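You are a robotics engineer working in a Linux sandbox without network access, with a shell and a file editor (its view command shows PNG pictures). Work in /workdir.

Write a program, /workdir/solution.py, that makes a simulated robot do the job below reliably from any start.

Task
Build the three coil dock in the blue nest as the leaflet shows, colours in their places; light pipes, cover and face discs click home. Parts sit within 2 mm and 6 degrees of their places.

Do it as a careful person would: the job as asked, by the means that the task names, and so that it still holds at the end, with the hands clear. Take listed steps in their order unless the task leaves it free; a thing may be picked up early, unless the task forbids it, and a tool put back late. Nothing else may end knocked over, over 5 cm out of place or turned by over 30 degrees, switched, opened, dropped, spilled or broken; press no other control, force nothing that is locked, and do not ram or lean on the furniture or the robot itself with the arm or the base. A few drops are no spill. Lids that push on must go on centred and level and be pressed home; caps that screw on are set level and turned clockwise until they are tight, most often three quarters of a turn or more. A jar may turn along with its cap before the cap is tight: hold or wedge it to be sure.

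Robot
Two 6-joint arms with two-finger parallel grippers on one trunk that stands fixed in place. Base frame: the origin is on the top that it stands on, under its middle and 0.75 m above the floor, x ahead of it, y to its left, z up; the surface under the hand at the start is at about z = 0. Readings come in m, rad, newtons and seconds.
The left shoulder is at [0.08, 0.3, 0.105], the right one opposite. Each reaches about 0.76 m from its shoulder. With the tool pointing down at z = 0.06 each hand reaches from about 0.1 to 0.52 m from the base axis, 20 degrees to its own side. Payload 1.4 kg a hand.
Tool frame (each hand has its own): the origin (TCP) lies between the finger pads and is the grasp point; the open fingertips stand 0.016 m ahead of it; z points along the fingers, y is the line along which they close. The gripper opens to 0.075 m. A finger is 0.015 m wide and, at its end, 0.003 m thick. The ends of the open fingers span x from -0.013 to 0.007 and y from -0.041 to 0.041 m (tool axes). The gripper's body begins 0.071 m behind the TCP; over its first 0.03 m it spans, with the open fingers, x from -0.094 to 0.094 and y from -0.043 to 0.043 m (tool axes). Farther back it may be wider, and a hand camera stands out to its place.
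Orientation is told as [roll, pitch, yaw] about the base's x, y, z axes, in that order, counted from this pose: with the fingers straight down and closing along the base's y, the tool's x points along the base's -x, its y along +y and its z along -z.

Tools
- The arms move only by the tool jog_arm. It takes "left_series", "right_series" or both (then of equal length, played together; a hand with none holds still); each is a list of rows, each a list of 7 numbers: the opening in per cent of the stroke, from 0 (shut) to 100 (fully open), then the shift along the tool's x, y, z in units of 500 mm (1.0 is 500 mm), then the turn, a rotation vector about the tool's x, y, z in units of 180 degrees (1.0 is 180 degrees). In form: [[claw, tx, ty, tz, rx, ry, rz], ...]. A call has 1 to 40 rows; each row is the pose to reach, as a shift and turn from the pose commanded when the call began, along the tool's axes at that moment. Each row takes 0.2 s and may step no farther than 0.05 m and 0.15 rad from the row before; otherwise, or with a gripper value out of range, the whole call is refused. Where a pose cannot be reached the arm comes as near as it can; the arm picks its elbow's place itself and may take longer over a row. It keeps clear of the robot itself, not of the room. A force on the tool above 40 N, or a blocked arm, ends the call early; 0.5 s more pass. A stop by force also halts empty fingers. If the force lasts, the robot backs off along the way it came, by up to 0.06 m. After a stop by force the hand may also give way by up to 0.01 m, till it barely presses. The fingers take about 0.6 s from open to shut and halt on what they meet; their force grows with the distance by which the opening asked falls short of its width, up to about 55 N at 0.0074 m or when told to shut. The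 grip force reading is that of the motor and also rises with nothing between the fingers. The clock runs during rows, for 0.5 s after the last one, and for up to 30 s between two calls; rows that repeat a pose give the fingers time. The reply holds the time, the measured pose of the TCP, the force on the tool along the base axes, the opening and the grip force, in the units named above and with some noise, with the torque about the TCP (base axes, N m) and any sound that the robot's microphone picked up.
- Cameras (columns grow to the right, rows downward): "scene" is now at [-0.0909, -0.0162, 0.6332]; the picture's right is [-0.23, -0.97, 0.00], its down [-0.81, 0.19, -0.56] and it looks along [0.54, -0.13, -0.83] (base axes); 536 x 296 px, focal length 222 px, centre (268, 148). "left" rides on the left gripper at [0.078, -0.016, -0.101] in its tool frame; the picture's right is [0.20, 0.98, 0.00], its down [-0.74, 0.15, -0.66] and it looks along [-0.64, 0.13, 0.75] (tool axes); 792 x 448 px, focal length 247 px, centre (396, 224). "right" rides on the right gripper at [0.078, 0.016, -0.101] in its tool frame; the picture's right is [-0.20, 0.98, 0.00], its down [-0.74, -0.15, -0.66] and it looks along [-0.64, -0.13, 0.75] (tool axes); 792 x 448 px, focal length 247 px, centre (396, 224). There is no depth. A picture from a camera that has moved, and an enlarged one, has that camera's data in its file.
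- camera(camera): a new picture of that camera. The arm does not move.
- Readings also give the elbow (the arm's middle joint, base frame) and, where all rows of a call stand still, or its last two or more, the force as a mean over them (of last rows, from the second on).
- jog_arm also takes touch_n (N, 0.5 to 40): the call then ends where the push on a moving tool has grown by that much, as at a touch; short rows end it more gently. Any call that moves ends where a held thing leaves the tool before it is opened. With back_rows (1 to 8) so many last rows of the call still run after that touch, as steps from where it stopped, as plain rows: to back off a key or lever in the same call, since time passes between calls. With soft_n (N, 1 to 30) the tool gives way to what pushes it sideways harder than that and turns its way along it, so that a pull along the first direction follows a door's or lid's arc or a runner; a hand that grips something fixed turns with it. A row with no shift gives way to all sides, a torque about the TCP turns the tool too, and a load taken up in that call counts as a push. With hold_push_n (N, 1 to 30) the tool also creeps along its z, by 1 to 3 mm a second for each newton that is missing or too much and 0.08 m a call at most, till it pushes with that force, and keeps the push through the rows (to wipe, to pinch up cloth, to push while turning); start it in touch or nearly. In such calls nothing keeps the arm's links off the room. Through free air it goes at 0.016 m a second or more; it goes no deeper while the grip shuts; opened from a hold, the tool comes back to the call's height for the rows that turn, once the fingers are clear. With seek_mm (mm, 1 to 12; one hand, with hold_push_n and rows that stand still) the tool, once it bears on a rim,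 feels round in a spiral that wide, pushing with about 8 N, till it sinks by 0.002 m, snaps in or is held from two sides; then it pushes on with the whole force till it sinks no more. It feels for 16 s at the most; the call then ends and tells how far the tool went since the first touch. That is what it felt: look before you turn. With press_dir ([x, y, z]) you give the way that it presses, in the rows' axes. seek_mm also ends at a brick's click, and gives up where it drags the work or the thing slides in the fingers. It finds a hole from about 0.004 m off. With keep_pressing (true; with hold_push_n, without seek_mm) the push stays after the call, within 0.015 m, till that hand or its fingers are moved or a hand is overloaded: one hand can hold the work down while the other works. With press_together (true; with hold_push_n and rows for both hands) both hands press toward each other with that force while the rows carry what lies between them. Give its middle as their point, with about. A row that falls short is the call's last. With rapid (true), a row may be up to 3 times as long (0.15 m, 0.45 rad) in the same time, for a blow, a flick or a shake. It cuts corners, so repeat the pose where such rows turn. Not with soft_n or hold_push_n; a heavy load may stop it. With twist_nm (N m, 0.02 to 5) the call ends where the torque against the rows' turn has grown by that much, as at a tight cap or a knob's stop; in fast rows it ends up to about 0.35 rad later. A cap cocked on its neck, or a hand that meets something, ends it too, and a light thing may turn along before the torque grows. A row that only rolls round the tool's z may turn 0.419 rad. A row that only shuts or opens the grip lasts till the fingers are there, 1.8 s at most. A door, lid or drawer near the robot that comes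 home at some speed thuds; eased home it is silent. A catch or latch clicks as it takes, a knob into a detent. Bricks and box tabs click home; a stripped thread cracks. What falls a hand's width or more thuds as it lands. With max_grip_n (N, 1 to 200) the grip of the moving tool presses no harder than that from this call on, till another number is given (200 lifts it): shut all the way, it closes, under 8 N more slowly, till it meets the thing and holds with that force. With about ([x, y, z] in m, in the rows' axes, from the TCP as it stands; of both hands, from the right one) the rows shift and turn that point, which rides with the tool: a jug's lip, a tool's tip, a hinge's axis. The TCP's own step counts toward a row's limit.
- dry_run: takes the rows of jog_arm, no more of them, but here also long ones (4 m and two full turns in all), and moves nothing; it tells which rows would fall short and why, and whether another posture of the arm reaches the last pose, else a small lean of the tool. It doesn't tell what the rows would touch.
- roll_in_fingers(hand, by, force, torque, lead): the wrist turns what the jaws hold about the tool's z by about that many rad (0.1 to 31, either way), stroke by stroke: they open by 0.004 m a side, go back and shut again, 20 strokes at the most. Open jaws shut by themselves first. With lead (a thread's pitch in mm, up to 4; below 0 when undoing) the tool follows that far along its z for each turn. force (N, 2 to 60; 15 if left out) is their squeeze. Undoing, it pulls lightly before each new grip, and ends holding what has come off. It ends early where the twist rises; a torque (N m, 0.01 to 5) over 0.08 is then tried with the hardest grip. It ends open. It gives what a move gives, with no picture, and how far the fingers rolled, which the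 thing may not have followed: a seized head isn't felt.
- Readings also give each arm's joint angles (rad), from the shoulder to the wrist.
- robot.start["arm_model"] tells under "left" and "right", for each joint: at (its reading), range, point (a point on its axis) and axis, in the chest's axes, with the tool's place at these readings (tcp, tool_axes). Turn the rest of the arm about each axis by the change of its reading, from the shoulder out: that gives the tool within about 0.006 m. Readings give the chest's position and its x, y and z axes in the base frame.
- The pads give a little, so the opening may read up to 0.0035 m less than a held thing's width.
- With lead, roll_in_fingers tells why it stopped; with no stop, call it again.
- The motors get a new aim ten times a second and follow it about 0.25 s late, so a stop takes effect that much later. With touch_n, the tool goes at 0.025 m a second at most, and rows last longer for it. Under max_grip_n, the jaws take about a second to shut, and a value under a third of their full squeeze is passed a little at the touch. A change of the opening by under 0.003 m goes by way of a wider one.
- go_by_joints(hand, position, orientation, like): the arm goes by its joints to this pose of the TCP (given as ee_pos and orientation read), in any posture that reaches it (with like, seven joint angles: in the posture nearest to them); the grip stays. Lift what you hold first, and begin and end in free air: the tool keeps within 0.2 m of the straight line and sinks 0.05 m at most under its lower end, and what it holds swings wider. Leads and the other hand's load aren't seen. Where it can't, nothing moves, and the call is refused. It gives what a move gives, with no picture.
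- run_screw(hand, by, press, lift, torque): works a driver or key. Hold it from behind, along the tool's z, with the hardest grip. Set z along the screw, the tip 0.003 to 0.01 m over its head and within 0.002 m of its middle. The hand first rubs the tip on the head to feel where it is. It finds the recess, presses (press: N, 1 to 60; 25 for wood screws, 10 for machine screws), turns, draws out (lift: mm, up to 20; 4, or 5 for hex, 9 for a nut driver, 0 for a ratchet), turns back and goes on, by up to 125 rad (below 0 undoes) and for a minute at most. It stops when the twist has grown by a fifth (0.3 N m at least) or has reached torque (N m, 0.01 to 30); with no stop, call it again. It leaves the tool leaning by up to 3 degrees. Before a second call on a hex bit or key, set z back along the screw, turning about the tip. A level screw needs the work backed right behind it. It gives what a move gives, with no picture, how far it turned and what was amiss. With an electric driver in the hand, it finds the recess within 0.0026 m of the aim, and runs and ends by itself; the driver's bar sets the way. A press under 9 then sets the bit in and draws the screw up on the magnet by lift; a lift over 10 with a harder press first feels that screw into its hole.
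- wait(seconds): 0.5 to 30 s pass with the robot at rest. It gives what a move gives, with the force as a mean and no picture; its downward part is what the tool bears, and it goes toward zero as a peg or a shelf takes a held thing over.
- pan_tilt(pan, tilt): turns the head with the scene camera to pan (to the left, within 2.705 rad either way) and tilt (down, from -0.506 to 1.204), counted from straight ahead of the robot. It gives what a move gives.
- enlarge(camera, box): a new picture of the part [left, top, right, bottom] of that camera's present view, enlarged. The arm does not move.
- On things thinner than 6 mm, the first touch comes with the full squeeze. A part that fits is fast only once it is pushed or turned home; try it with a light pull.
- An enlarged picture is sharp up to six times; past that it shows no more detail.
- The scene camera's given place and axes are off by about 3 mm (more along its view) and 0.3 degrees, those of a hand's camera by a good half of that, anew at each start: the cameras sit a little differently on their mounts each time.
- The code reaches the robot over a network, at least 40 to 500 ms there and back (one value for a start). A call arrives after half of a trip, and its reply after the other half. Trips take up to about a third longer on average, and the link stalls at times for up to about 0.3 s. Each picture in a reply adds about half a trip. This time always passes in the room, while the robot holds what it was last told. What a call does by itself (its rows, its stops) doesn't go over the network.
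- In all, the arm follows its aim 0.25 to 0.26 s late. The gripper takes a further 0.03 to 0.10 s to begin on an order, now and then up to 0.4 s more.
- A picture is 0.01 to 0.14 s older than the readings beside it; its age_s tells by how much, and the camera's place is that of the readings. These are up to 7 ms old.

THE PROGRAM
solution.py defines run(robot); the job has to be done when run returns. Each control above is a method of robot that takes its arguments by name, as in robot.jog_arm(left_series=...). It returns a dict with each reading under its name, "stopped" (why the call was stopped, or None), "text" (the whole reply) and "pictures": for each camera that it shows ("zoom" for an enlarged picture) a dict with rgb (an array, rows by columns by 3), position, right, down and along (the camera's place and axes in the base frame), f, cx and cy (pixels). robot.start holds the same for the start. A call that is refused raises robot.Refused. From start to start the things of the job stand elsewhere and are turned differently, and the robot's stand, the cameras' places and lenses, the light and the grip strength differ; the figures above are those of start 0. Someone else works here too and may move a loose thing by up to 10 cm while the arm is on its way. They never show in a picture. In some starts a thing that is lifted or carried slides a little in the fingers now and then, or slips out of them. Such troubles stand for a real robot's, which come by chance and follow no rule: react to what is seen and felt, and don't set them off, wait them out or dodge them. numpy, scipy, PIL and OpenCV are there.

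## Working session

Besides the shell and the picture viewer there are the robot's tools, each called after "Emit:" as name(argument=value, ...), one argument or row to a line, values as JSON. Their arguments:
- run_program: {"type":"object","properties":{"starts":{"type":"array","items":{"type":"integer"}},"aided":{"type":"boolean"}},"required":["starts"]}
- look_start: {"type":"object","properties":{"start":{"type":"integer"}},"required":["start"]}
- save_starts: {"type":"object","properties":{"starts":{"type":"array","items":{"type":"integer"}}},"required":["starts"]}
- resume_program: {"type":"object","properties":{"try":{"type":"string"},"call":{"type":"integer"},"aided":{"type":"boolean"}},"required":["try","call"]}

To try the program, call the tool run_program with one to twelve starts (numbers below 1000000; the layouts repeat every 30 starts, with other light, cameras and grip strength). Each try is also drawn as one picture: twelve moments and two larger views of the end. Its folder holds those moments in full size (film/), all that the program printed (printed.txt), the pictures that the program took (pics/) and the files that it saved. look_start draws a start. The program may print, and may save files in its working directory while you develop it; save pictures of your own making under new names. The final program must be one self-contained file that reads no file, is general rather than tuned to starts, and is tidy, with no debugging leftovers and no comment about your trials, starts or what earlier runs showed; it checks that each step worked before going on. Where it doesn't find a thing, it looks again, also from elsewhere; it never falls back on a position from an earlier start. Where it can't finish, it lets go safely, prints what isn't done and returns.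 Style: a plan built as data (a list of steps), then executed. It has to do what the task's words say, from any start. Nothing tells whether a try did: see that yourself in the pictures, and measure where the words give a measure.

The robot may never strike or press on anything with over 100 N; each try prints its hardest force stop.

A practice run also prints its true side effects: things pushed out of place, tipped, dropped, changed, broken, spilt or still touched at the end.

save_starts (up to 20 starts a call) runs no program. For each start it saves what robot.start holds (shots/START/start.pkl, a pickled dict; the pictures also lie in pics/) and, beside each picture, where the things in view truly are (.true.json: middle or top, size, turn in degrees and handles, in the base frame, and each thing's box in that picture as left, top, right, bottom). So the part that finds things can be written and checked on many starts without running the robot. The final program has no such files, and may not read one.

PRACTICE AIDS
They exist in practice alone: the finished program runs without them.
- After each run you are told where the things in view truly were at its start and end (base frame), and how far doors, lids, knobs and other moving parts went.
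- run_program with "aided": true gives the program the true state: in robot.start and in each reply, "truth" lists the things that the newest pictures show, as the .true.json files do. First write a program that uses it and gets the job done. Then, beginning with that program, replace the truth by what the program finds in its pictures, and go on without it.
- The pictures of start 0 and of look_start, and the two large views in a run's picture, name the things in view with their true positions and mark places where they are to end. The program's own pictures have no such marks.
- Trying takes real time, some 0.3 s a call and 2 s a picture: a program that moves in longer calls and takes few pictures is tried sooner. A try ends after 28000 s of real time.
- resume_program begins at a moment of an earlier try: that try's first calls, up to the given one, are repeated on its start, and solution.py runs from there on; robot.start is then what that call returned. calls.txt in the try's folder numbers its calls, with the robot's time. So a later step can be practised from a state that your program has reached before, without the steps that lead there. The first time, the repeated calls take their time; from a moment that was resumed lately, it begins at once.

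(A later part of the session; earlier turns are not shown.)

```bash
cd /workdir && cat src/30_arm.py src/40_belief.py src/50_robot.py
```

```text
# ---------------------------------------------------------------- the arms' kinematics

HANDS = ("left", "right")
SIDE = {"left": 1, "right": -1}
TOOL_DOWN = np.diag([-1.0, 1.0, -1.0])
UPPER_ARM, FOREARM, FOREARM_BEND, WRIST = 0.264, 0.2522, 0.2402, 0.074
WRIST_TO_TOOL = np.array([0.044, 0.0, 0.1664])
JOINT_LOW = np.array([-2.583, -1.535, 0.035, -1.535, 0.035, -2.059])
JOINT_HIGH = np.array([3.019, 2.059, 3.054, 1.535, 3.106, 2.059])


def column(hand):
    return np.array([0.06, 0.3 * SIDE[hand], 0.105])


def linkage(hand, q):
    """The tool's pose, and each joint's axis and a point on it."""
    side = SIDE[hand]
    forearm = FOREARM * np.array([-np.sin(FOREARM_BEND), 0, np.cos(FOREARM_BEND)])
    chain = [(column(hand), (0, 0, -side), q[0]), ((0.02, 0, 0), (0, 1, 0), q[1]),
             ((0, 0, UPPER_ARM), (0, 1, 0), q[2]), (forearm, (0, 1, 0), q[3] - np.pi),
             ((0, 0, -WRIST), (side, 0, 0), q[4] - np.pi / 2), ((0, 0, 0), (0, 0, side), q[5])]
    frame, axes, points = np.eye(4), [], []
    for offset, axis, angle in chain:
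        frame = frame @ pose(turn(angle * np.array(axis, float)), offset)
        axes.append(frame[:3, :3] @ axis)
        points.append(frame[:3, 3])
    return frame @ pose(TOOL_DOWN) @ pose(None, WRIST_TO_TOOL), np.array(axes), np.array(points)


def forward(hand, q):
    return linkage(hand, q)[0]


def joints_for(hand, tool):
    """Joint angles for a tool pose, elbow up; None if the arm is too short."""
    side, rotation = SIDE[hand], tool[:3, :3]
    wrist = tool[:3, 3] - rotation @ WRIST_TO_TOOL - column(hand)
    bearing = np.arctan2(wrist[1], wrist[0])
    local = turn_z(-bearing) @ rotation
    swing, pitch = np.arcsin(local[1, 2]), np.arctan2(-local[0, 2], -local[2, 2])
    roll = yaw_of((turn_y(pitch) @ turn_x(swing) @ TOOL_DOWN).T @ local)
    out = np.hypot(wrist[0], wrist[1]) - 0.02 + WRIST * np.sin(pitch)
    rise = wrist[2] + WRIST * np.cos(pitch)
    cosine = (out ** 2 + rise ** 2 - UPPER_ARM ** 2 - FOREARM ** 2) / (2 * UPPER_ARM * FOREARM)
    if abs(cosine) > 1:
        return None
    bend = np.arccos(cosine)
    shoulder = np.arctan2(out, rise) - np.arctan2(FOREARM * np.sin(bend), UPPER_ARM + FOREARM * cosine)
    elbow = bend + FOREARM_BEND
    return np.array([-side * bearing, shoulder, elbow, pitch + np.pi - shoulder - elbow,
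                     np.pi / 2 + side * swing, -side * roll])


def read_pose(reply, hand):
    rotation = Rotation.from_euler("xyz", reply[hand + "_orientation"]).as_matrix()
    return pose(rotation @ TOOL_DOWN, reply[hand + "_ee_pos"])



# ---------------------------------------------------------------- what is known, and how well

class Belief:
    """A Kalman filter over the errors of the arms, of the head and of the things' poses.

    Terms are (item, matrix) pairs: the sum of each item's error times its matrix.
    """

    def __init__(self):
        self.slots, self.spread = {}, np.zeros((0, 0))

    def matrix(self, terms, rows=6):
        out = np.zeros((rows, len(self.spread)))
        for item, matrix in terms:
            out[:, self.slots[item]] += matrix
        return out

    def spread_of(self, terms):
        matrix = self.matrix(terms)
        return matrix @ self.spread @ matrix.T

    def renew(self, item, spread, terms=()):
        """From now on the item's error is the terms, and a fresh error of that spread."""
        if item not in self.slots:
            self.slots[item] = slice(len(self.spread), len(self.spread) + len(spread))
            self.spread = np.pad(self.spread, (0, len(spread)))
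        slot, matrix = self.slots[item], self.matrix(terms, len(spread))
        shared = matrix @ self.spread
        self.spread[slot], self.spread[:, slot] = shared, shared.T
        self.spread[slot, slot] = shared @ matrix.T + spread

    def forget(self, item):
        gone = np.arange(len(self.spread))[self.slots.pop(item)]
        self.spread = np.delete(np.delete(self.spread, gone, 0), gone, 1)
        for other, slot in self.slots.items():
            if slot.start > gone[0]:
                self.slots[other] = slice(slot.start - len(gone), slot.stop - len(gone))

    def loosen(self, item, spread):
        self.renew(item, spread, [(item, np.eye(len(spread)))])

    def learn(self, terms, spread, fit):
        """Takes in a fit of what the terms stand for, made with that spread as its prior."""
        gain = np.linalg.solve(spread, self.matrix(terms) @ self.spread).T
        left = np.linalg.inv(np.linalg.inv(spread) + fit.information)
        self.spread -= gain @ (spread - left) @ gain.T
        self.spread = (self.spread + self.spread.T) / 2
        step = gain @ fit.step
        for item, slot in self.slots.items():
            item.correct(step[slot])


class Thing:
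    """Something on the bench. While an arm holds it, its pose is in that tool's frame."""

    def __init__(self, kind, where):
        self.kind, self.shape, self.pose, self.holder = kind, kind.shape, where, None

    @property
    def place(self):
        return self.holder.tool @ self.pose if self.holder else self.pose

    def correct(self, step):
        self.pose = moved(self.pose, step)


def twin(where, near, period):
    """The pose that looks like where, given the period, and is turned most like near."""
    off = yaw_of(inverse(where) @ near)
    return where @ level(0, 0, 0, off - wrapped(off, period) if period else off)


# ---------------------------------------------------------------- the robot

STROKE = 0.075
JOINT_STIFFNESS = np.array([190.0, 260.0, 215.0, 20.0, 20.0, 10.0])
JOINT_FRICTION = np.array([4.0, 3.5, 5.0, 6.5, 4.0, 6.0]) * 1e-3
JOINT_ERROR = np.array([17.0, 17.0, 17.0, 28.0, 33.0, 35.0]) * 1e-3
POSTURE_ERROR = np.array([3.0, 3.5, 3.0, 3.5, 3.5, 3.5]) * 1e-3
SHOULDER_SAG, COLUMN_PLAY = 0.014, 0.002


class Link:
    """Calls the robot, keeps its newest readings, and listens for parts that snap home or pop out."""

    def __init__(self, robot):
        self.robot, self.reading, self.calls, self.snapped = robot, robot.start, 0, False

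    def call(self, control, **arguments):
        try:
            reply = getattr(self.robot, control)(**arguments)
        except self.robot.Refused as refusal:
            raise Trouble(f"{control} was refused: {refusal}") from refusal
        self.calls += 1
        if "left_ee_pos" in reply:
            self.reading = reply
        for line in reply["text"].splitlines():
            if line.startswith("heard"):
                for sound in re.findall("snap|click|pop", line):
                    self.snapped = sound != "pop"
        return reply


class Eye:
    """A camera. Its pose is known up to errors that the belief estimates."""

    def __init__(self, link, name):
        self.link, self.name = link, name
        self.lens = Picture(link.reading["pictures"][name])

    def enlarge(self, middle, zoom):
        half = self.lens.size / zoom / 2
        middle = np.clip(middle, half, self.lens.size - half)
        box = np.rint(np.r_[middle - half, middle + half]).astype(int).tolist()
        return Picture(self.link.call("enlarge", camera=self.name, box=box)["pictures"]["zoom"])

    def picture(self, points=None):
        """The whole view, or the sharpest picture that shows the points."""
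        if points is not None:
            pixels = np.clip(self.lens.project(apply(inverse(self.camera), points)), 0, self.lens.size)
            zoom = min(6.0, *(self.lens.size / (np.ptp(pixels, axis=0) + 4)))
            if zoom > 1.1:
                return self.enlarge((pixels.min(0) + pixels.max(0)) / 2, zoom)
        return Picture(self.link.call("camera", camera=self.name)["pictures"][self.name])

    def tiles(self, points):
        """Enlarged pictures that together show all the points in view."""
        zoom = int(np.ceil(650 / self.lens.f))
        pixels = self.lens.project(apply(inverse(self.camera), points))
        cells = np.unique((pixels[self.lens.inside(pixels)] * zoom / self.lens.size).astype(int), axis=0)
        return [self.enlarge((cell + 0.5) * self.lens.size / zoom, 0.95 * zoom) for cell in cells]


class Head(Eye):
    def __init__(self, link, belief):
        super().__init__(link, "scene")
        self.belief, self.error, self.told = belief, np.eye(4), self.lens.pose
        belief.renew(self, spread_of(0.4 * DEG, 0.4 * DEG, 4 * MM, 6 * MM))

    @property
    def camera(self):
        return self.told @ self.error

    def correct(self, step):
        self.error = moved(self.error, step)

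    def pull(self, place):
        return -carry_steps(inverse(self.camera) @ place)

    def turn_to(self, pan, tilt):
        self.link.call("pan_tilt", pan=float(pan), tilt=float(tilt))
        self.told = self.picture().pose
        self.belief.loosen(self, spread_of(0.1 * DEG, 0.1 * DEG, 0.5 * MM, 0.5 * MM))


class Arm(Eye):
    """An arm and its hand's camera. Poses and joint angles are the true ones, as far as known."""

    def __init__(self, link, belief, hand):
        super().__init__(link, hand)
        self.belief, self.held, self.grip = belief, None, None
        self.calibrated = self.oriented = False
        self.aim, self.aim_known = read_pose(link.reading, hand), False
        self.mount = inverse(self.aim) @ self.lens.pose
        self.opening = STROKE
        self.errors, self.play = np.zeros((2, 6)), 0.0
        self.errors[0, 1] = SHOULDER_SAG
        self.friction, self.bias = JOINT_FRICTION.copy(), np.zeros(6)
        belief.renew(self, np.diag(np.r_[JOINT_ERROR, POSTURE_ERROR] ** 2))

    def read(self, what):
        return self.link.reading[f"{self.name}_{what}"]

    @property
    def motors(self):
        angles = joints_for(self.name, read_pose(self.link.reading, self.name))
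        return np.delete(self.read("joint angles"), 2) if angles is None else angles

    @property
    def offsets(self):
        return self.errors.sum(0) + np.r_[self.play, np.zeros(5)]

    @property
    def joints(self):
        return self.motors + self.offsets

    @property
    def tool(self):
        return forward(self.name, self.joints)

    @property
    def camera(self):
        return self.tool @ self.mount

    def correct(self, step):
        self.errors += step.reshape(2, 6)

    def pull(self, place):
        """How the errors of this arm change the pose in which it sees something at that place."""
        _, axes, points = linkage(self.name, self.joints)
        back = place[:3, :3].T
        return -np.tile(np.vstack([back @ axes.T, back @ np.cross(axes, place[:3, 3] - points).T]), 2)

    def calibrate(self):
        """Finds how the camera sits on the hand from the outline of the open fingers."""
        self.set_opening(STROKE)
        guess = inverse(self.mount)
        carry = carry_steps(guess)
        spread = carry @ spread_of(0.17 * DEG, 0.17 * DEG, 1.7 * MM, 1.7 * MM) @ carry.T
        outline = finger_outline(self.read("gripper_width") / 2 / MM)
        fit = Fitter([self.enlarge(self.lens.centre, 2.2)], outline).refine(guess, spread, 2 * MM)
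        if fit.support > 0.7:
            self.mount, self.calibrated = inverse(fit.pose), True
        return self.calibrated

    def send(self, aims, **options):
        """Commands poses in the frame of the readings, one row each."""
        for first in range(0, len(aims), 40):
            steps = [step_between(self.aim, aim) for aim in aims[first:first + 40]]
            rows = [[100 * self.opening / STROKE, *(step[3:] / 0.5), *(step[:3] / np.pi)]
                    for step in steps]
            reply = self.link.call("jog_arm", **{self.name + "_series": np.array(rows).tolist()},
                                   **options)
            self.aim = aims[first + len(rows) - 1]
            if reply["stopped"] or "out of reach" in reply["text"]:
                self.aim, self.aim_known = read_pose(reply, self.name), False
                break
        return reply

    def set_opening(self, opening, **options):
        self.opening = min(opening, STROKE)
        return self.send([self.aim] * 2, **options)

    def closed_on(self, grip):
        return abs(self.read("gripper_width") / MM - 0.975 * grip.width + 0.5) < 1.7 + 0.025 * grip.width

    def renew_aim(self):
        """After a stop the commanded pose is unknown; in free air it can be set afresh."""
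        if not self.aim_known:
            angles = Rotation.from_matrix(self.aim[:3, :3] @ TOOL_DOWN).as_euler("xyz")
            self.link.call("go_by_joints", hand=self.name, position=self.aim[:3, 3].tolist(),
                           orientation=angles.tolist())
            self.aim_known = True

    def follow(self, path, push=0.0, free=True, **options):
        """Moves through joint angles, a row each, leading each joint by its friction.

        The last rows build up a push (newtons, downward) at the tool's point.
        """
        before, motors = self.joints, self.motors
        path = np.array(path)
        ways, aims, play = np.zeros(6), [], self.play
        for here, there in zip([before, *path], path):
            ways = np.where(np.abs(there - here) > 1e-4, np.sign(there - here), ways)
            ways[np.abs(there - before) < 4e-4] = 0
            play = -ways[0] * COLUMN_PLAY if ways[0] else play
            lead = self.bias + ways * self.friction
            aims.append(there - self.errors.sum(0) - np.r_[play, np.zeros(5)] + lead)
        tool, axes, points = linkage(self.name, path[-1])
        bend = -push * np.cross(axes, tool[:3, 3] - points)[:, 2] / JOINT_STIFFNESS
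        aims += [aims[-1] + share * bend for share in ((0.4, 0.8, 1, 1, 1) if push else (0,))]
        reply = self.send([forward(self.name, np.clip(aim, JOINT_LOW, JOINT_HIGH)) for aim in aims],
                          **options)
        turned = self.motors - motors
        self.play = np.clip(self.play - turned[0], -COLUMN_PLAY, COLUMN_PLAY)
        if ways[0] and abs(turned[0]) > 4 * COLUMN_PLAY:
            self.play = play
        self.drift(turned)
        if reply["stopped"]:
            raise Trouble(f"the {self.name} arm was stopped: {reply['stopped']}")
        if free and self.aim_known:
            miss = np.where((ways != 0) & (turned * ways > 1e-3), aims[-1] - self.motors - lead, 0)
            self.bias += 0.2 * miss
            self.friction = np.clip(self.friction + 0.2 * ways * miss, 0.5 * JOINT_FRICTION,
                                    3 * JOINT_FRICTION)
        return reply

    def drift(self, turned):
        """The errors that go with the posture fade as the arm moves, and new ones come."""
        keep = np.exp(-np.linalg.norm(turned[1:]) / 0.6)
        fresh = POSTURE_ERROR ** 2 * (1 - keep ** 2) + 0.3e-3 ** 2
        fresh[0] += min(abs(turned[0]), 0.7 * COLUMN_PLAY) ** 2
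        self.errors[1] *= keep
        self.belief.renew(self, np.diag(np.r_[np.zeros(6), fresh]),
                          [(self, np.diag(np.repeat([1, keep], 6)))])

    def line(self, goal, pace=8 * MM, **options):
        """Takes the tool straight to a pose, at so much a row, slowing toward the end."""
        start = self.tool
        step = step_between(start, goal)
        rows = 1 + int(1.4 * max(np.linalg.norm(step[3:]) / pace, np.linalg.norm(step[:3]) / 0.06))
        shares = np.sin(np.pi / 2 * np.arange(1, rows + 2) / (rows + 1))
        path = [joints_for(self.name, moved(start, share * step)) for share in shares]
        if any(joints is None for joints in path):
            raise Trouble("a straight move is out of reach")
        return self.follow(path, **options)

    def travel(self, corners):
        """Goes through free air by way of joint angles, speeding up and slowing down gently."""
        corners = np.array([self.joints, *corners])
        lengths = np.abs(np.diff(corners, axis=0)) / (0.05, 0.05, 0.06, 0.08, 0.08, 0.1)
        along = np.r_[0, np.cumsum(np.linalg.norm(lengths, axis=1) + 1e-6)]
        rows = 3 + int(1.3 * along[-1])
        times = np.arange(1, rows + 1) / rows
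        spots = along[-1] * (times - 0.3 * np.sin(WHOLE * times) / WHOLE)
        self.renew_aim()
        self.follow(np.array([np.interp(spots, along, angles) for angles in corners.T]).T)
        if not self.aim_known:
            raise Trouble(f"the {self.name} arm fell short on its way")

    def rise(self, height):
        """Lifts the tool straight up, as far toward that height as the arm can."""
        for share in (1, 0.7, 0.4):
            goal = shifted(self.tool, share * height * UP)
            joints = joints_for(self.name, goal)
            if joints is not None and (JOINT_LOW < joints).all() and (joints < JOINT_HIGH).all():
                self.line(goal, 5 * MM)
                return
```

```bash
cd /workdir && cat src/60_room.py src/70_scene.py
```

```text
# ---------------------------------------------------------------- keeping clear of things

SPARE, CLUTTER = 5 * MM, 28 * MM
PITCHES = np.radians([0, 8, -8, 15, -15, 22, -22, 28, 34, -30])
PARKED = np.array([0.0, -0.7, 1.55, 0.6, np.pi / 2, 1.4])
PAD = np.array([(x, 0, z) for x in np.linspace(-10.5, 5, 32) for z in np.linspace(-6, 16.5, 46)])
FINGER_BALLS = np.array([(x, y, z, radius) for z, y, radius, xs in (
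    (14.8, 1.5, 1.7, (-9, -5, -1, 3.5)), (10, 2, 2.4, (-10, -5.5, -1, 4)), (3, 2.5, 3.5, (-13, -5, 3)),
    (-6, 3, 4.5, (-19, -9, 2)), (-16, 4.5, 6, (-24, -12, 1)), (-30, 7.5, 9, (-32, -17, -2)),
    (-50, 12, 14, (-42, -24, -6))) for x in xs])
BODY_BALLS = np.array([(x, y, -88, 24) for x in (-72, -44, -14) for y in (-34, 0, 34)]
                      + [(-44, 0, -125, 36), (-44, 0, -166, 40), (15, 0, -122, 14), (45, 0, -112, 18)])


Carry = namedtuple("Carry", "cost thing arm grip grasp source target")


def above(frame, height):
    return frame @ level(0, 0, height)


def hover_of(thing, grip):
    """How far above its grasp the hand first stops to look at a part."""
    return (thing.kind.size[2] - grip.tips + 22) * MM


def grasp_pose(grip, yaw, pitch):
    """The tool's pose in a part's frame, leaning about the line along which the fingers close."""
    rotation = turn_y(-pitch) @ TOOL_DOWN
    pad = PAD @ rotation.T
    rise = grip.tips - pad[:, 2].min()
    touching = (pad[:, 2] + rise <= grip.top) & (pad[:, 2] + rise >= 0)
    return level(grip.x * MM, 0, 0, yaw) @ pose(rotation, np.r_[-pad[touching, 0].mean(), 0, rise] * MM)


def hand_balls(arm, opening):
    """Balls (x, y, z, radius) that fill the hand, in the tool's frame: the fingers come first."""
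    finger = FINGER_BALLS * MM + (0, opening / 2, 0, 0)
    return np.vstack([finger, finger * (1, -1, 1, 1), BODY_BALLS * MM, np.r_[arm.mount[:3, 3], 18 * MM]])


def part_balls(kind, where):
    """Points on the underside and the top of a part."""
    length, width, height = np.array(kind.size) * MM
    xs, ys = np.linspace(-length, length, 3 + int(length / 0.012)), np.linspace(-width, width, 3)
    points = [(x, y, z) for x in xs for y in ys for z in (0, height)]
    return np.c_[apply(where, points), np.zeros(len(points))]


def placed_balls(where, balls):
    return np.c_[apply(where, balls[:, :3]), balls[:, 3]]


def arm_balls(hand, joints):
    """The tool's pose, and balls that fill the upper arm (the first five), forearm and wrist."""
    tool, axes, points = linkage(hand, joints)
    shares = np.linspace(0, 1, 5)[:, None]
    middles = np.vstack([points[1] + shares * (points[2] - points[1]),
                         points[2] + shares[1:] * (points[3] - points[2]),
                         points[4] + 0.045 * SIDE[hand] * axes[4]])
    return tool, np.c_[middles, [0.042] * 4 + [0.06] + [0.045] * 4 + [0.04]]


def ball_gap(a, b):
    return (np.linalg.norm(a[:, None, :3] - b[:, :3], axis=2) - a[:, 3:] - b[:, 3]).min()


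def robot_stand():
    s = Shape()
    s.drum(0, 0, 60, 0, 40)
    s.drum(0, 0, 25, 0, 700)
    for y in (-300, 300):
        s.drum(60, y, 42, 0, 90)
        s.box(15, 95, y - 102, y + 102, 0, 5)
    return s


class Room:
    """Plans grasps and ways that keep an arm, and what it holds, clear of everything else."""

    def __init__(self, arms, things):
        self.arms, self.things = arms, things
        self.fixtures, self.spurned = [(robot_stand(), np.eye(4))], []

    def fence(self, low, high):
        """Keeps the arms over the bench: there may be walls beside it and machines behind it."""
        s, (_, right), (far, left) = Shape(), low / MM, high / MM
        s.box(far - 20, 2000, -2000, 2000, 0, 2000)
        s.box(-2000, 2000, -2000, right - 70, 0, 2000)
        s.box(-2000, 2000, left + 70, 2000, 0, 2000)
        self.fixtures[1:] = [(s, np.eye(4))]

    def gaps(self, balls, ignore=(), ground=0.0):
        """How far each ball stays from the ground and from all that is known to lie on the bench."""
        gap = balls[:, 2] - ground
        lying = [(t.shape, t.pose) for t in self.things if not t.holder and t not in ignore]
        for shape, where in self.fixtures + lying:
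            local = apply(inverse(where), balls[:, :3])
            outside = np.maximum(shape.bounds[0] - local, local - shape.bounds[1]).max(1)
            near = outside < balls[:, 3] + 0.04
            if near.any():
                gap[near] = np.minimum(gap[near], shape.distances(local[near]))
        return gap - balls[:, 3]

    def body_gap(self, arm, path, carried, ignore=(), ground=0.0):
        """The least gap of the arm's links and of balls that its tool carries, along a path."""
        least, moving = np.inf, []
        for joints in path:
            tool, links = arm_balls(arm.name, joints)
            balls = placed_balls(tool, carried)
            least = min(least, ball_gap(balls, links[:5]))
            moving += [balls, links[3:]]
        moving = np.vstack(moving)
        for other in self.arms:
            if other is not arm:
                least = min(least, ball_gap(moving, arm_balls(other.name, PARKED)[1]))
        return min(least, self.gaps(moving, ignore, ground).min())

    @staticmethod
    def reach(arm, tool, margin=0.04):
        """Joint angles for a tool pose, if it is well within reach."""
        joints = joints_for(arm.name, tool)
        if joints is None or joints[2] < FOREARM_BEND + 8 * margin:
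            return None
        if np.linalg.norm(apply(tool, -WRIST_TO_TOOL)[:2] - column(arm.name)[:2]) < 0.05:
            return None
        motors = joints - arm.errors[0]
        return joints if (np.minimum(motors - JOINT_LOW, JOINT_HIGH - motors) > margin).all() else None

    def raised(self, arm, joints, height):
        """The arm with its tool so much higher, leaning outward if it must."""
        tool, axes, _ = linkage(arm.name, joints)
        for lean in np.arange(0, 0.9, 0.05):
            higher = pose(turn(-lean * axes[1]) @ tool[:3, :3], tool[:3, 3] + height * UP)
            if (found := self.reach(arm, higher, 0.02)) is not None:
                return found
        return joints

    def way(self, arm, goal):
        """Corners of a way to the goal's joint angles: up, over, and down."""
        start, carried = arm.joints, hand_balls(arm, STROKE)
        if arm.held:
            carried = np.vstack([hand_balls(arm, arm.read("gripper_width")),
                                 part_balls(arm.held.kind, arm.held.pose)])

        def gap(a, b, ground=CLUTTER):
            count = 2 + int(np.abs(b - a).max() / 0.04)
            return self.body_gap(arm, np.linspace(a, b, count), carried, ground=ground)

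        def lifts(joints):
            """Higher and higher postures over these joint angles that come no nearer to anything."""
            found, least = [joints], min(gap(joints, joints, 0) - 2 * MM, 10 * MM)
            for height in (0.02, 0.04, 0.07, 0.11):
                higher = self.raised(arm, joints, height)
                found.append(higher if gap(joints, higher, 0) > least else found[-1])
            return found

        ups, downs, random = lifts(start), lifts(goal), np.random.default_rng(0)
        heights = [(i, j) for i in range(5) for j in range(5)]
        for margin in (15 * MM, 7 * MM):
            starts = {i for i, up in enumerate(ups) if gap(up, up) > margin}
            ends = {j for j, down in enumerate(downs) if gap(down, down) > margin}
            pairs = sorted(((i, j) for i, j in heights if i in starts and j in ends), key=sum)
            for i, j in pairs:
                if gap(ups[i], downs[j]) > margin:
                    return [ups[i], downs[j], goal]
            for trial in range(150 if pairs else 0):
                i, j = pairs[random.integers(len(pairs))]
                vias = self.detour(arm, ups[i], downs[j], random, 0.3 + trial / 100)
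                legs = [ups[i], *vias, downs[j]]
                if vias and all(gap(a, b) > margin for a, b in zip(legs, legs[1:])):
                    return legs + [goal]
        raise Trouble(f"the {arm.name} arm has no free way")

    def detour(self, arm, start, goal, random, boldness):
        """Two postures between start and goal, drawn in toward the arm's column or higher up."""
        vias, pull, rise = [], random.uniform(0, 0.2) * boldness, random.uniform(0, 0.1) * boldness
        for share in np.sort(random.uniform(-0.2, 1.2, 2).clip(0, 1)):
            joints = start + share * (goal - start)
            joints[5] = start[5] + random.uniform(-0.3, 1.3) * (goal[5] - start[5])
            tool, axes, _ = linkage(arm.name, joints)
            drawn_in = joints_for(arm.name, shifted(tool, -pull * np.cross(axes[1], UP)))
            if drawn_in is None:
                return []
            vias.append(self.raised(arm, drawn_in, rise))
        inside = all(self.reach(arm, forward(arm.name, joints), 0.02) is not None for joints in vias)
        return vias if inside else []

    def lookout(self, arm, point):
        """A tool pose from which the hand's camera sees a point well, or None."""
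        options = []
        for yaw, pitch, distance, aside in itertools.product(np.arange(0, WHOLE, 15 * DEG), np.arange(-0.4, 0.7, 0.2),
                                                             (0.27, 0.33, 0.4), (0, -0.6, 0.6)):
            tool = pose(turn_z(yaw) @ turn_y(-pitch) @ TOOL_DOWN)
            ray = np.array([aside, -0.37, 1])
            tool[:3, 3] = point - apply(tool @ arm.mount, distance * ray / np.linalg.norm(ray))
            if (joints := self.reach(arm, tool, 0.08)) is not None:
                options.append((abs(pitch) + 4 * distance + abs(aside) + 0.4 * abs(joints[5]), joints))
        for _, joints in sorted(options, key=lambda option: option[0]):
            tool, links = arm_balls(arm.name, joints)
            if (not Balls(links[:9]).hides(point[None], apply(tool, arm.mount[:3, 3]))[0]
                    and self.body_gap(arm, [joints], hand_balls(arm, STROKE)) > 0.025):
                return tool
        return None

    def stance_cost(self, arm, thing, frame, grip, grasp, rise):
        """How awkward it is to have the hand at a part in that frame, and up to rise above it.

        A stance that was spurned, since something went wrong in it, costs more.
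        """
        tools = [above(frame, height) @ grasp for height in (0, rise / 3, rise)]
        path = [self.reach(arm, tool) for tool in tools[::2]]
        if path[0] is None or path[1] is None:
            return np.inf
        fingers, body = np.split(hand_balls(arm, grip.width * MM + 2 * SPARE), [2 * len(FINGER_BALLS)])
        finger_gap = self.gaps(np.vstack([placed_balls(tool, fingers) for tool in tools]), [thing]).min()
        body_gap = min(self.body_gap(arm, path, body, [thing]),
                       (thing.shape.distances(apply(grasp, body[:, :3])) - body[:, 3]).min())
        if finger_gap < -0.5 * MM or body_gap < 4 * MM:
            return np.inf
        slack = np.minimum(path - JOINT_LOW, JOINT_HIGH - path).min()
        stretch = min(path[0][2], path[1][2]) - FOREARM_BEND
        return (2 * np.exp(-finger_gap / (2 * MM)) + 2 * np.exp(-body_gap / (10 * MM))
                + 0.5 * np.exp(-slack / 0.08) + 3 * np.exp(-stretch / 0.3) + 0.05 * abs(path[0][5])
                + sum(np.abs(step_between(tools[0], tool) / np.repeat([0.5, 0.02], 3)).max() < 1
                      for tool in self.spurned))

    def carry(self, thing, source, target, rise):
        """The handiest way for one arm to take a part from one frame to another, or None."""
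        best = None
        for pitch, grip, arm in itertools.product(PITCHES, thing.kind.grips, self.arms):
            base = grip.push + 2.5 * (pitch / 0.5) ** 2
            if best and base >= best.cost:
                continue
            yaws = np.arange(0, WHOLE - 0.01, grip.period or 15 * DEG)
            grasps = [grasp_pose(grip, yaw, pitch) for yaw in yaws]
            takes = [self.stance_cost(arm, thing, source, grip, g, hover_of(thing, grip)) for g in grasps]
            if min(takes) == np.inf:
                continue
            puts = [self.stance_cost(arm, thing, target, grip, g, rise) for g in grasps]
            for i, j in itertools.product(range(len(yaws)), repeat=2):
                cost, period = base + takes[i] + puts[j], thing.kind.period
                alike = not period or abs(wrapped(yaws[j] - yaws[i], period)) < 0.01
                if alike and cost < (best.cost if best else np.inf):
                    best = Carry(cost, thing, arm, grip, grasps[i], source,
                                 target @ level(0, 0, 0, yaws[j] - yaws[i]))
        return best


# ---------------------------------------------------------------- finding and following the things

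BENCH_POINTS = lattice(np.arange(0, 0.73, 0.02), np.arange(-0.8, 0.81, 0.02), [0])
HEAD_VIEWS = (0.62, 0.98), (-0.62, 0.98)
HAND_VIEWS = np.vstack([lattice([0.13], (-0.42, 0.42), [0]),
                        lattice((0.2, 0.45), (0, -0.22, 0.22, -0.44, 0.44, -0.66, 0.66), [0])])
SURE, FAIR, LIKELY = 0.84, 0.76, 0.62
DOCK_HEIGHTS = 12, 24, 36


def fit_noise(shape, view):
    """How far a fit may be off although it lies on the edges."""
    ray = view[:3, :3].T @ view[:3, 3]
    angle = 0.25 * MM / shape.span()
    noise = spread_of(angle + 0.05 * DEG, angle, 0.1 * MM, 0.1 * MM)
    noise[3:, 3:] += np.outer(ray, ray) * (0.6 * angle + 0.002) ** 2
    return noise


def first_doubt(kind, where, eye, astray):
    """How far a thing may be from where its colours put it; one that is astray may lean on others."""
    tilt, height = {FLOOR: (8, 7), LEAFLET: (1.5, 4), NEST: (0.1, 0.3)}.get(
        kind, (4, 4) if astray else (1.5, 5) if kind.shelf else (0.3, 0.4))
    yaw = 2.5 if kind.period == WHOLE else 12 if kind.period or kind is SINK else 0.1
    spread = spread_of(tilt * DEG, yaw * DEG, (12 if kind is LEAFLET else 2.5) * MM, 0)
    spread[1, 1] = min(spread[1, 1], (3 * DEG) ** 2) if kind.size[0] > 100 else spread[1, 1]
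    ray = apply(inverse(where), eye)
    spread[3:, 3:] += np.outer(ray, ray) * (height * MM / ray[2]) ** 2
    return spread


class Scene:
    """Knows what lies where, and takes the cameras to where they can see it."""

    def __init__(self, robot):
        self.link, self.belief = Link(robot), Belief()
        self.head = Head(self.link, self.belief)
        self.arms = [Arm(self.link, self.belief, hand) for hand in HANDS]
        self.things, self.hints, self.bare, self.astray = [], [], None, set()
        self.room = Room(self.arms, self.things)
        self.wanted = Counter([NEST, LEAFLET] + [step.kind for step in PLAN])

    @property
    def dock(self):
        return self.all_of(NEST)[0]

    def all_of(self, kind):
        return [thing for thing in self.things if thing.kind is kind]

    def on_dock(self, place):
        return (np.abs(apply(inverse(self.dock.pose), place[:3, 3])[:2]) < (0.15, 0.045)).all()

    def missing(self):
        return self.wanted - Counter(thing.kind for thing in self.things)

    def forget(self, thing):
        self.things.remove(thing)
        self.belief.forget(thing)

    def lose(self, thing):
        """A thing is not where it was thought to be: it is to be sought, round there first."""
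        self.hints.append((1.0, thing.kind, thing.place[:3, 3] * (1, 1, 0)))
        self.astray.add(thing.kind)
        if thing.holder:
            thing.holder.held = None
        self.forget(thing)

    # ---- moving

    def go(self, arm, tool):
        """Takes an arm through free air to a pose; the other arm makes room first."""
        for other in self.arms:
            if other is not arm:
                self.park(other)
        joints = joints_for(arm.name, tool)
        if joints is None:
            raise Trouble(f"the {arm.name} arm cannot reach")
        arm.travel(self.room.way(arm, joints))

    def park(self, arm):
        if np.abs(arm.joints - PARKED).max() > 0.1:
            arm.travel(self.room.way(arm, PARKED))

    def find_bearings(self, arm):
        """A first look at the nest tells the arm how far its readings are off."""
        if not arm.oriented:
            points = apply(self.dock.pose, lattice((0, -0.08, 0.08), [0], [0]))
            tool = next((tool for point in points if (tool := self.room.lookout(arm, point)) is not None), None)
            if tool is not None:
                self.go(arm, tool)
            if tool is None or not self.sight(arm, [arm.picture()], self.dock):
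                raise Trouble(f"the {arm.name} hand does not see the nest")
            arm.oriented = True

    def watch(self, point):
        """Takes the nearer hand that can do so to where it sees a point. Gives that arm, or None."""
        for arm in sorted(self.arms, key=lambda arm: np.linalg.norm(column(arm.name) - point)):
            if (tool := self.room.lookout(arm, point)) is not None:
                self.find_bearings(arm)
                self.go(arm, tool)
                return arm
        return None

    # ---- looking

    def blinds(self, eye):
        """The parts of the robot that may stand in the eye's way, as (shape, pose) pairs."""
        balls, fingers = [], []
        for arm in self.arms:
            links = arm_balls(arm.name, arm.joints)[1]
            balls += [links[:9] * (1, 1, 1, 0.8), np.r_[column(arm.name) / (1, 1, 2), 0.04]]
            if arm is eye:
                fingers = [(finger_solids(arm.read("gripper_width") / 2 / MM), arm.tool)]
            else:
                balls += [links[9:], placed_balls(arm.tool, hand_balls(arm, STROKE))]
        return [(Balls(np.vstack(balls)), np.eye(4))] + fingers

    def fitter(self, eye, pictures, thing):
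        """A fitter that knows what may stand between the eye and the thing."""
        camera = eye.camera
        solids = [(t.shape, t.place) for t in self.things if t is not thing] + self.blinds(eye)
        points = apply(thing.place, np.vstack(thing.shape.edges)[::3, :3])
        blinds = [(shape, inverse(camera) @ where) for shape, where in solids if shape.hides(
            apply(inverse(where), points), apply(inverse(where), camera[:3, 3]), 8 * MM).any()]
        return Fitter(pictures, thing.shape, blinds)

    def expect(self, eye, thing):
        """Where the eye should see a thing, the errors that bear on that, and their spread."""
        view = inverse(eye.camera) @ thing.place
        terms = [(thing, np.eye(6))] + ([] if thing.holder else [(eye, eye.pull(thing.place))])
        return view, terms, self.belief.spread_of(terms) + fit_noise(thing.shape, view)

    def sight(self, eye, pictures, thing, doubt=None, least=0.55):
        """Fits a thing where it is expected, or else within the doubt, and learns from the fit."""
        view, terms, spread = self.expect(eye, thing)
        fitter = self.fitter(eye, pictures, thing)
        fit = fitter.locate(view, spread)
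        if doubt is not None and fit.support < 0.85:
            wider = fitter.locate(view, spread + doubt)
            if wider.support > max(fit.support + 0.1, 0.72) and wider.count >= 15:
                self.belief.loosen(thing, doubt)
                fit, spread = wider, spread + doubt
        if fit.support < least or fit.count < 15:
            return None
        self.belief.learn(terms, spread, fit)
        return fit

    def look(self, arm, thing, margin, doubt=None, least=0.55):
        """Fits a thing in a picture with so much room round it; failing that, in a wider one."""
        for room in (margin, 2 * margin + 5 * MM):
            picture = arm.picture(apply(thing.place, thing.shape.corners(room)))
            if fit := self.sight(arm, [picture], thing, doubt, least):
                return fit
        return None

    # ---- searching

    def vacant(self, eye, kind, where):
        """Whether a thing could lie there, with no known thing in its place or in front of it."""
        middle, camera = where[:3, 3] + kind.size[2] * MM * UP, eye.camera[:3, 3]
        for thing in self.things:
            spot, origin = apply(inverse(thing.place), [middle, camera])
            reach = (np.array(thing.kind.size[:2]) + 4) * MM
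            beneath = thing.kind is not LEAFLET and (np.abs(spot[:2]) < reach).all()
            if thing.shape.hides(spot[None], origin, 3 * MM)[0] or beneath and thing.kind is not NEST:
                return False
        return True

    def places(self, eye, chart, kind):
        """Where the colours suggest a thing; one that is astray may also lie on the bench or the dock."""
        heights = {kind.shelf} | ({0, *DOCK_HEIGHTS} if kind in self.astray else set())
        for height in heights:
            places = (where for where in chart.search(kind.looks, kind.period, height * MM)
                      if self.vacant(eye, kind, where) and (height not in DOCK_HEIGHTS or self.on_dock(where)))
            yield from itertools.islice(places, 3 if kind.size[0] > 100 else 8)

    def try_out(self, eye, pictures, kind, where):
        """How well the outline of a thing of that kind fits near there, and how much of it shows."""
        thing = Thing(kind, where)
        self.belief.renew(thing, first_doubt(kind, where, eye.camera[:3, 3], kind in self.astray))
        view, _, spread = self.expect(eye, thing)
        self.belief.forget(thing)
        fit = self.fitter(eye, pictures, thing).locate(view, spread)
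        shown = fit.count / len(kind.shape.samples(inverse(fit.pose)[:3, 3]))
        return fit.support - (0.2 if kind is LEAFLET else 0.4) * max(0.0, 0.85 - shown)

    def admit(self, eye, pictures, kind, where):
        thing = Thing(kind, where)
        slide = np.diag([0, 0, 1, 1, 1, 0]) @ -eye.pull(where)
        self.belief.renew(thing, first_doubt(kind, where, eye.camera[:3, 3], kind in self.astray), [(eye, slide)])
        self.things.append(thing)
        if not self.sight(eye, pictures, thing):
            self.forget(thing)

    def scan(self, eye, points):
        """Looks round the points for missing things, big ones first.

        What the head sees doubtfully, or at an unknown height, becomes a hint for the hands.
        """
        pictures = eye.tiles(points)
        if self.all_of(NEST):
            self.sight(eye, pictures, self.dock, least=0.7)
        chart = Chart(pictures, eye.camera)
        for kinds in ([NEST, LEAFLET], [FLOOR, BOARD, COVER], [k for k in self.wanted if k.size[0] < 100]):
            trials = [(self.try_out(eye, pictures, kind, where), kind, where)
                      for kind in filter(self.missing().get, kinds) for where in self.places(eye, chart, kind)]
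            for merit, kind, where in sorted(trials, key=lambda trial: -trial[0]):
                if merit > LIKELY and self.missing()[kind] and self.vacant(eye, kind, where):
                    if eye is self.head and kind.grips and (merit < SURE or kind in self.astray):
                        self.hints.append((merit, kind, where[:3, 3]))
                    elif merit > FAIR or not kind.grips:
                        self.admit(eye, pictures, kind, where)
        return chart

    def follow_hints(self, hints):
        visited = []
        for _, kind, point in hints:
            wanted = self.missing()[kind] if kind else self.missing()
            if wanted and all(np.linalg.norm(point - other) > 0.06 for other in visited):
                visited.append(point)
                if arm := self.watch(point):
                    self.scan(arm, BENCH_POINTS[np.linalg.norm(BENCH_POINTS - point, axis=1) < 0.19])

    def survey(self):
        """Seeks what is missing: round where it was lost, with the head, and with the hands again."""
        hints, self.hints = self.hints[::-1], []
        self.follow_hints(hints)
        if not self.missing():
            return
        for arm in self.arms:
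            self.park(arm)
        self.bare, nudge = False, np.random.default_rng(self.link.calls).uniform(-0.04, 0.04, 2)
        for view in HEAD_VIEWS:
            self.head.turn_to(*(view + nudge))
            self.bare = self.bare | self.scan(self.head, BENCH_POINTS).mask(Paint.BENCH)
        if not (self.all_of(NEST) and self.all_of(LEAFLET)):
            raise Trouble("the nest and its leaflet are not found")
        if len(self.room.fixtures) == 1:
            self.room.fence(*Chart.extent(self.bare))
        hints, self.hints = sorted(self.hints, key=lambda hint: -hint[0]), []
        self.follow_hints(hints + [(0, None, point) for point in HAND_VIEWS])

    def free_spots(self, kind, near):
        """Poses on bare bench with room for a part and the fingers, those near a point first."""
        length, width = np.array(kind.size[:2]) + 22
        footprint = lattice(np.linspace(-length, length, int(length / 4)), np.linspace(-width, width, 9), [4]) * MM
        yaws = np.arange(0, kind.period or 0.1, 30 * DEG)
        spots = lattice(np.arange(0.12, 0.5, 0.04), np.arange(-0.4, 0.41, 0.04), yaws)
        for x, y, yaw in spots[np.argsort(np.linalg.norm(spots[:, :2] - near[:2], axis=1), kind="stable")]:
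            points = apply(level(x, y, 0, yaw), footprint)
            if (self.bare[Chart.cells(*points.T[:2])].mean() > 0.93
                    and self.room.gaps(np.c_[points, np.zeros(len(points))]).min() > 0):
                yield level(x, y, 0, yaw)
```

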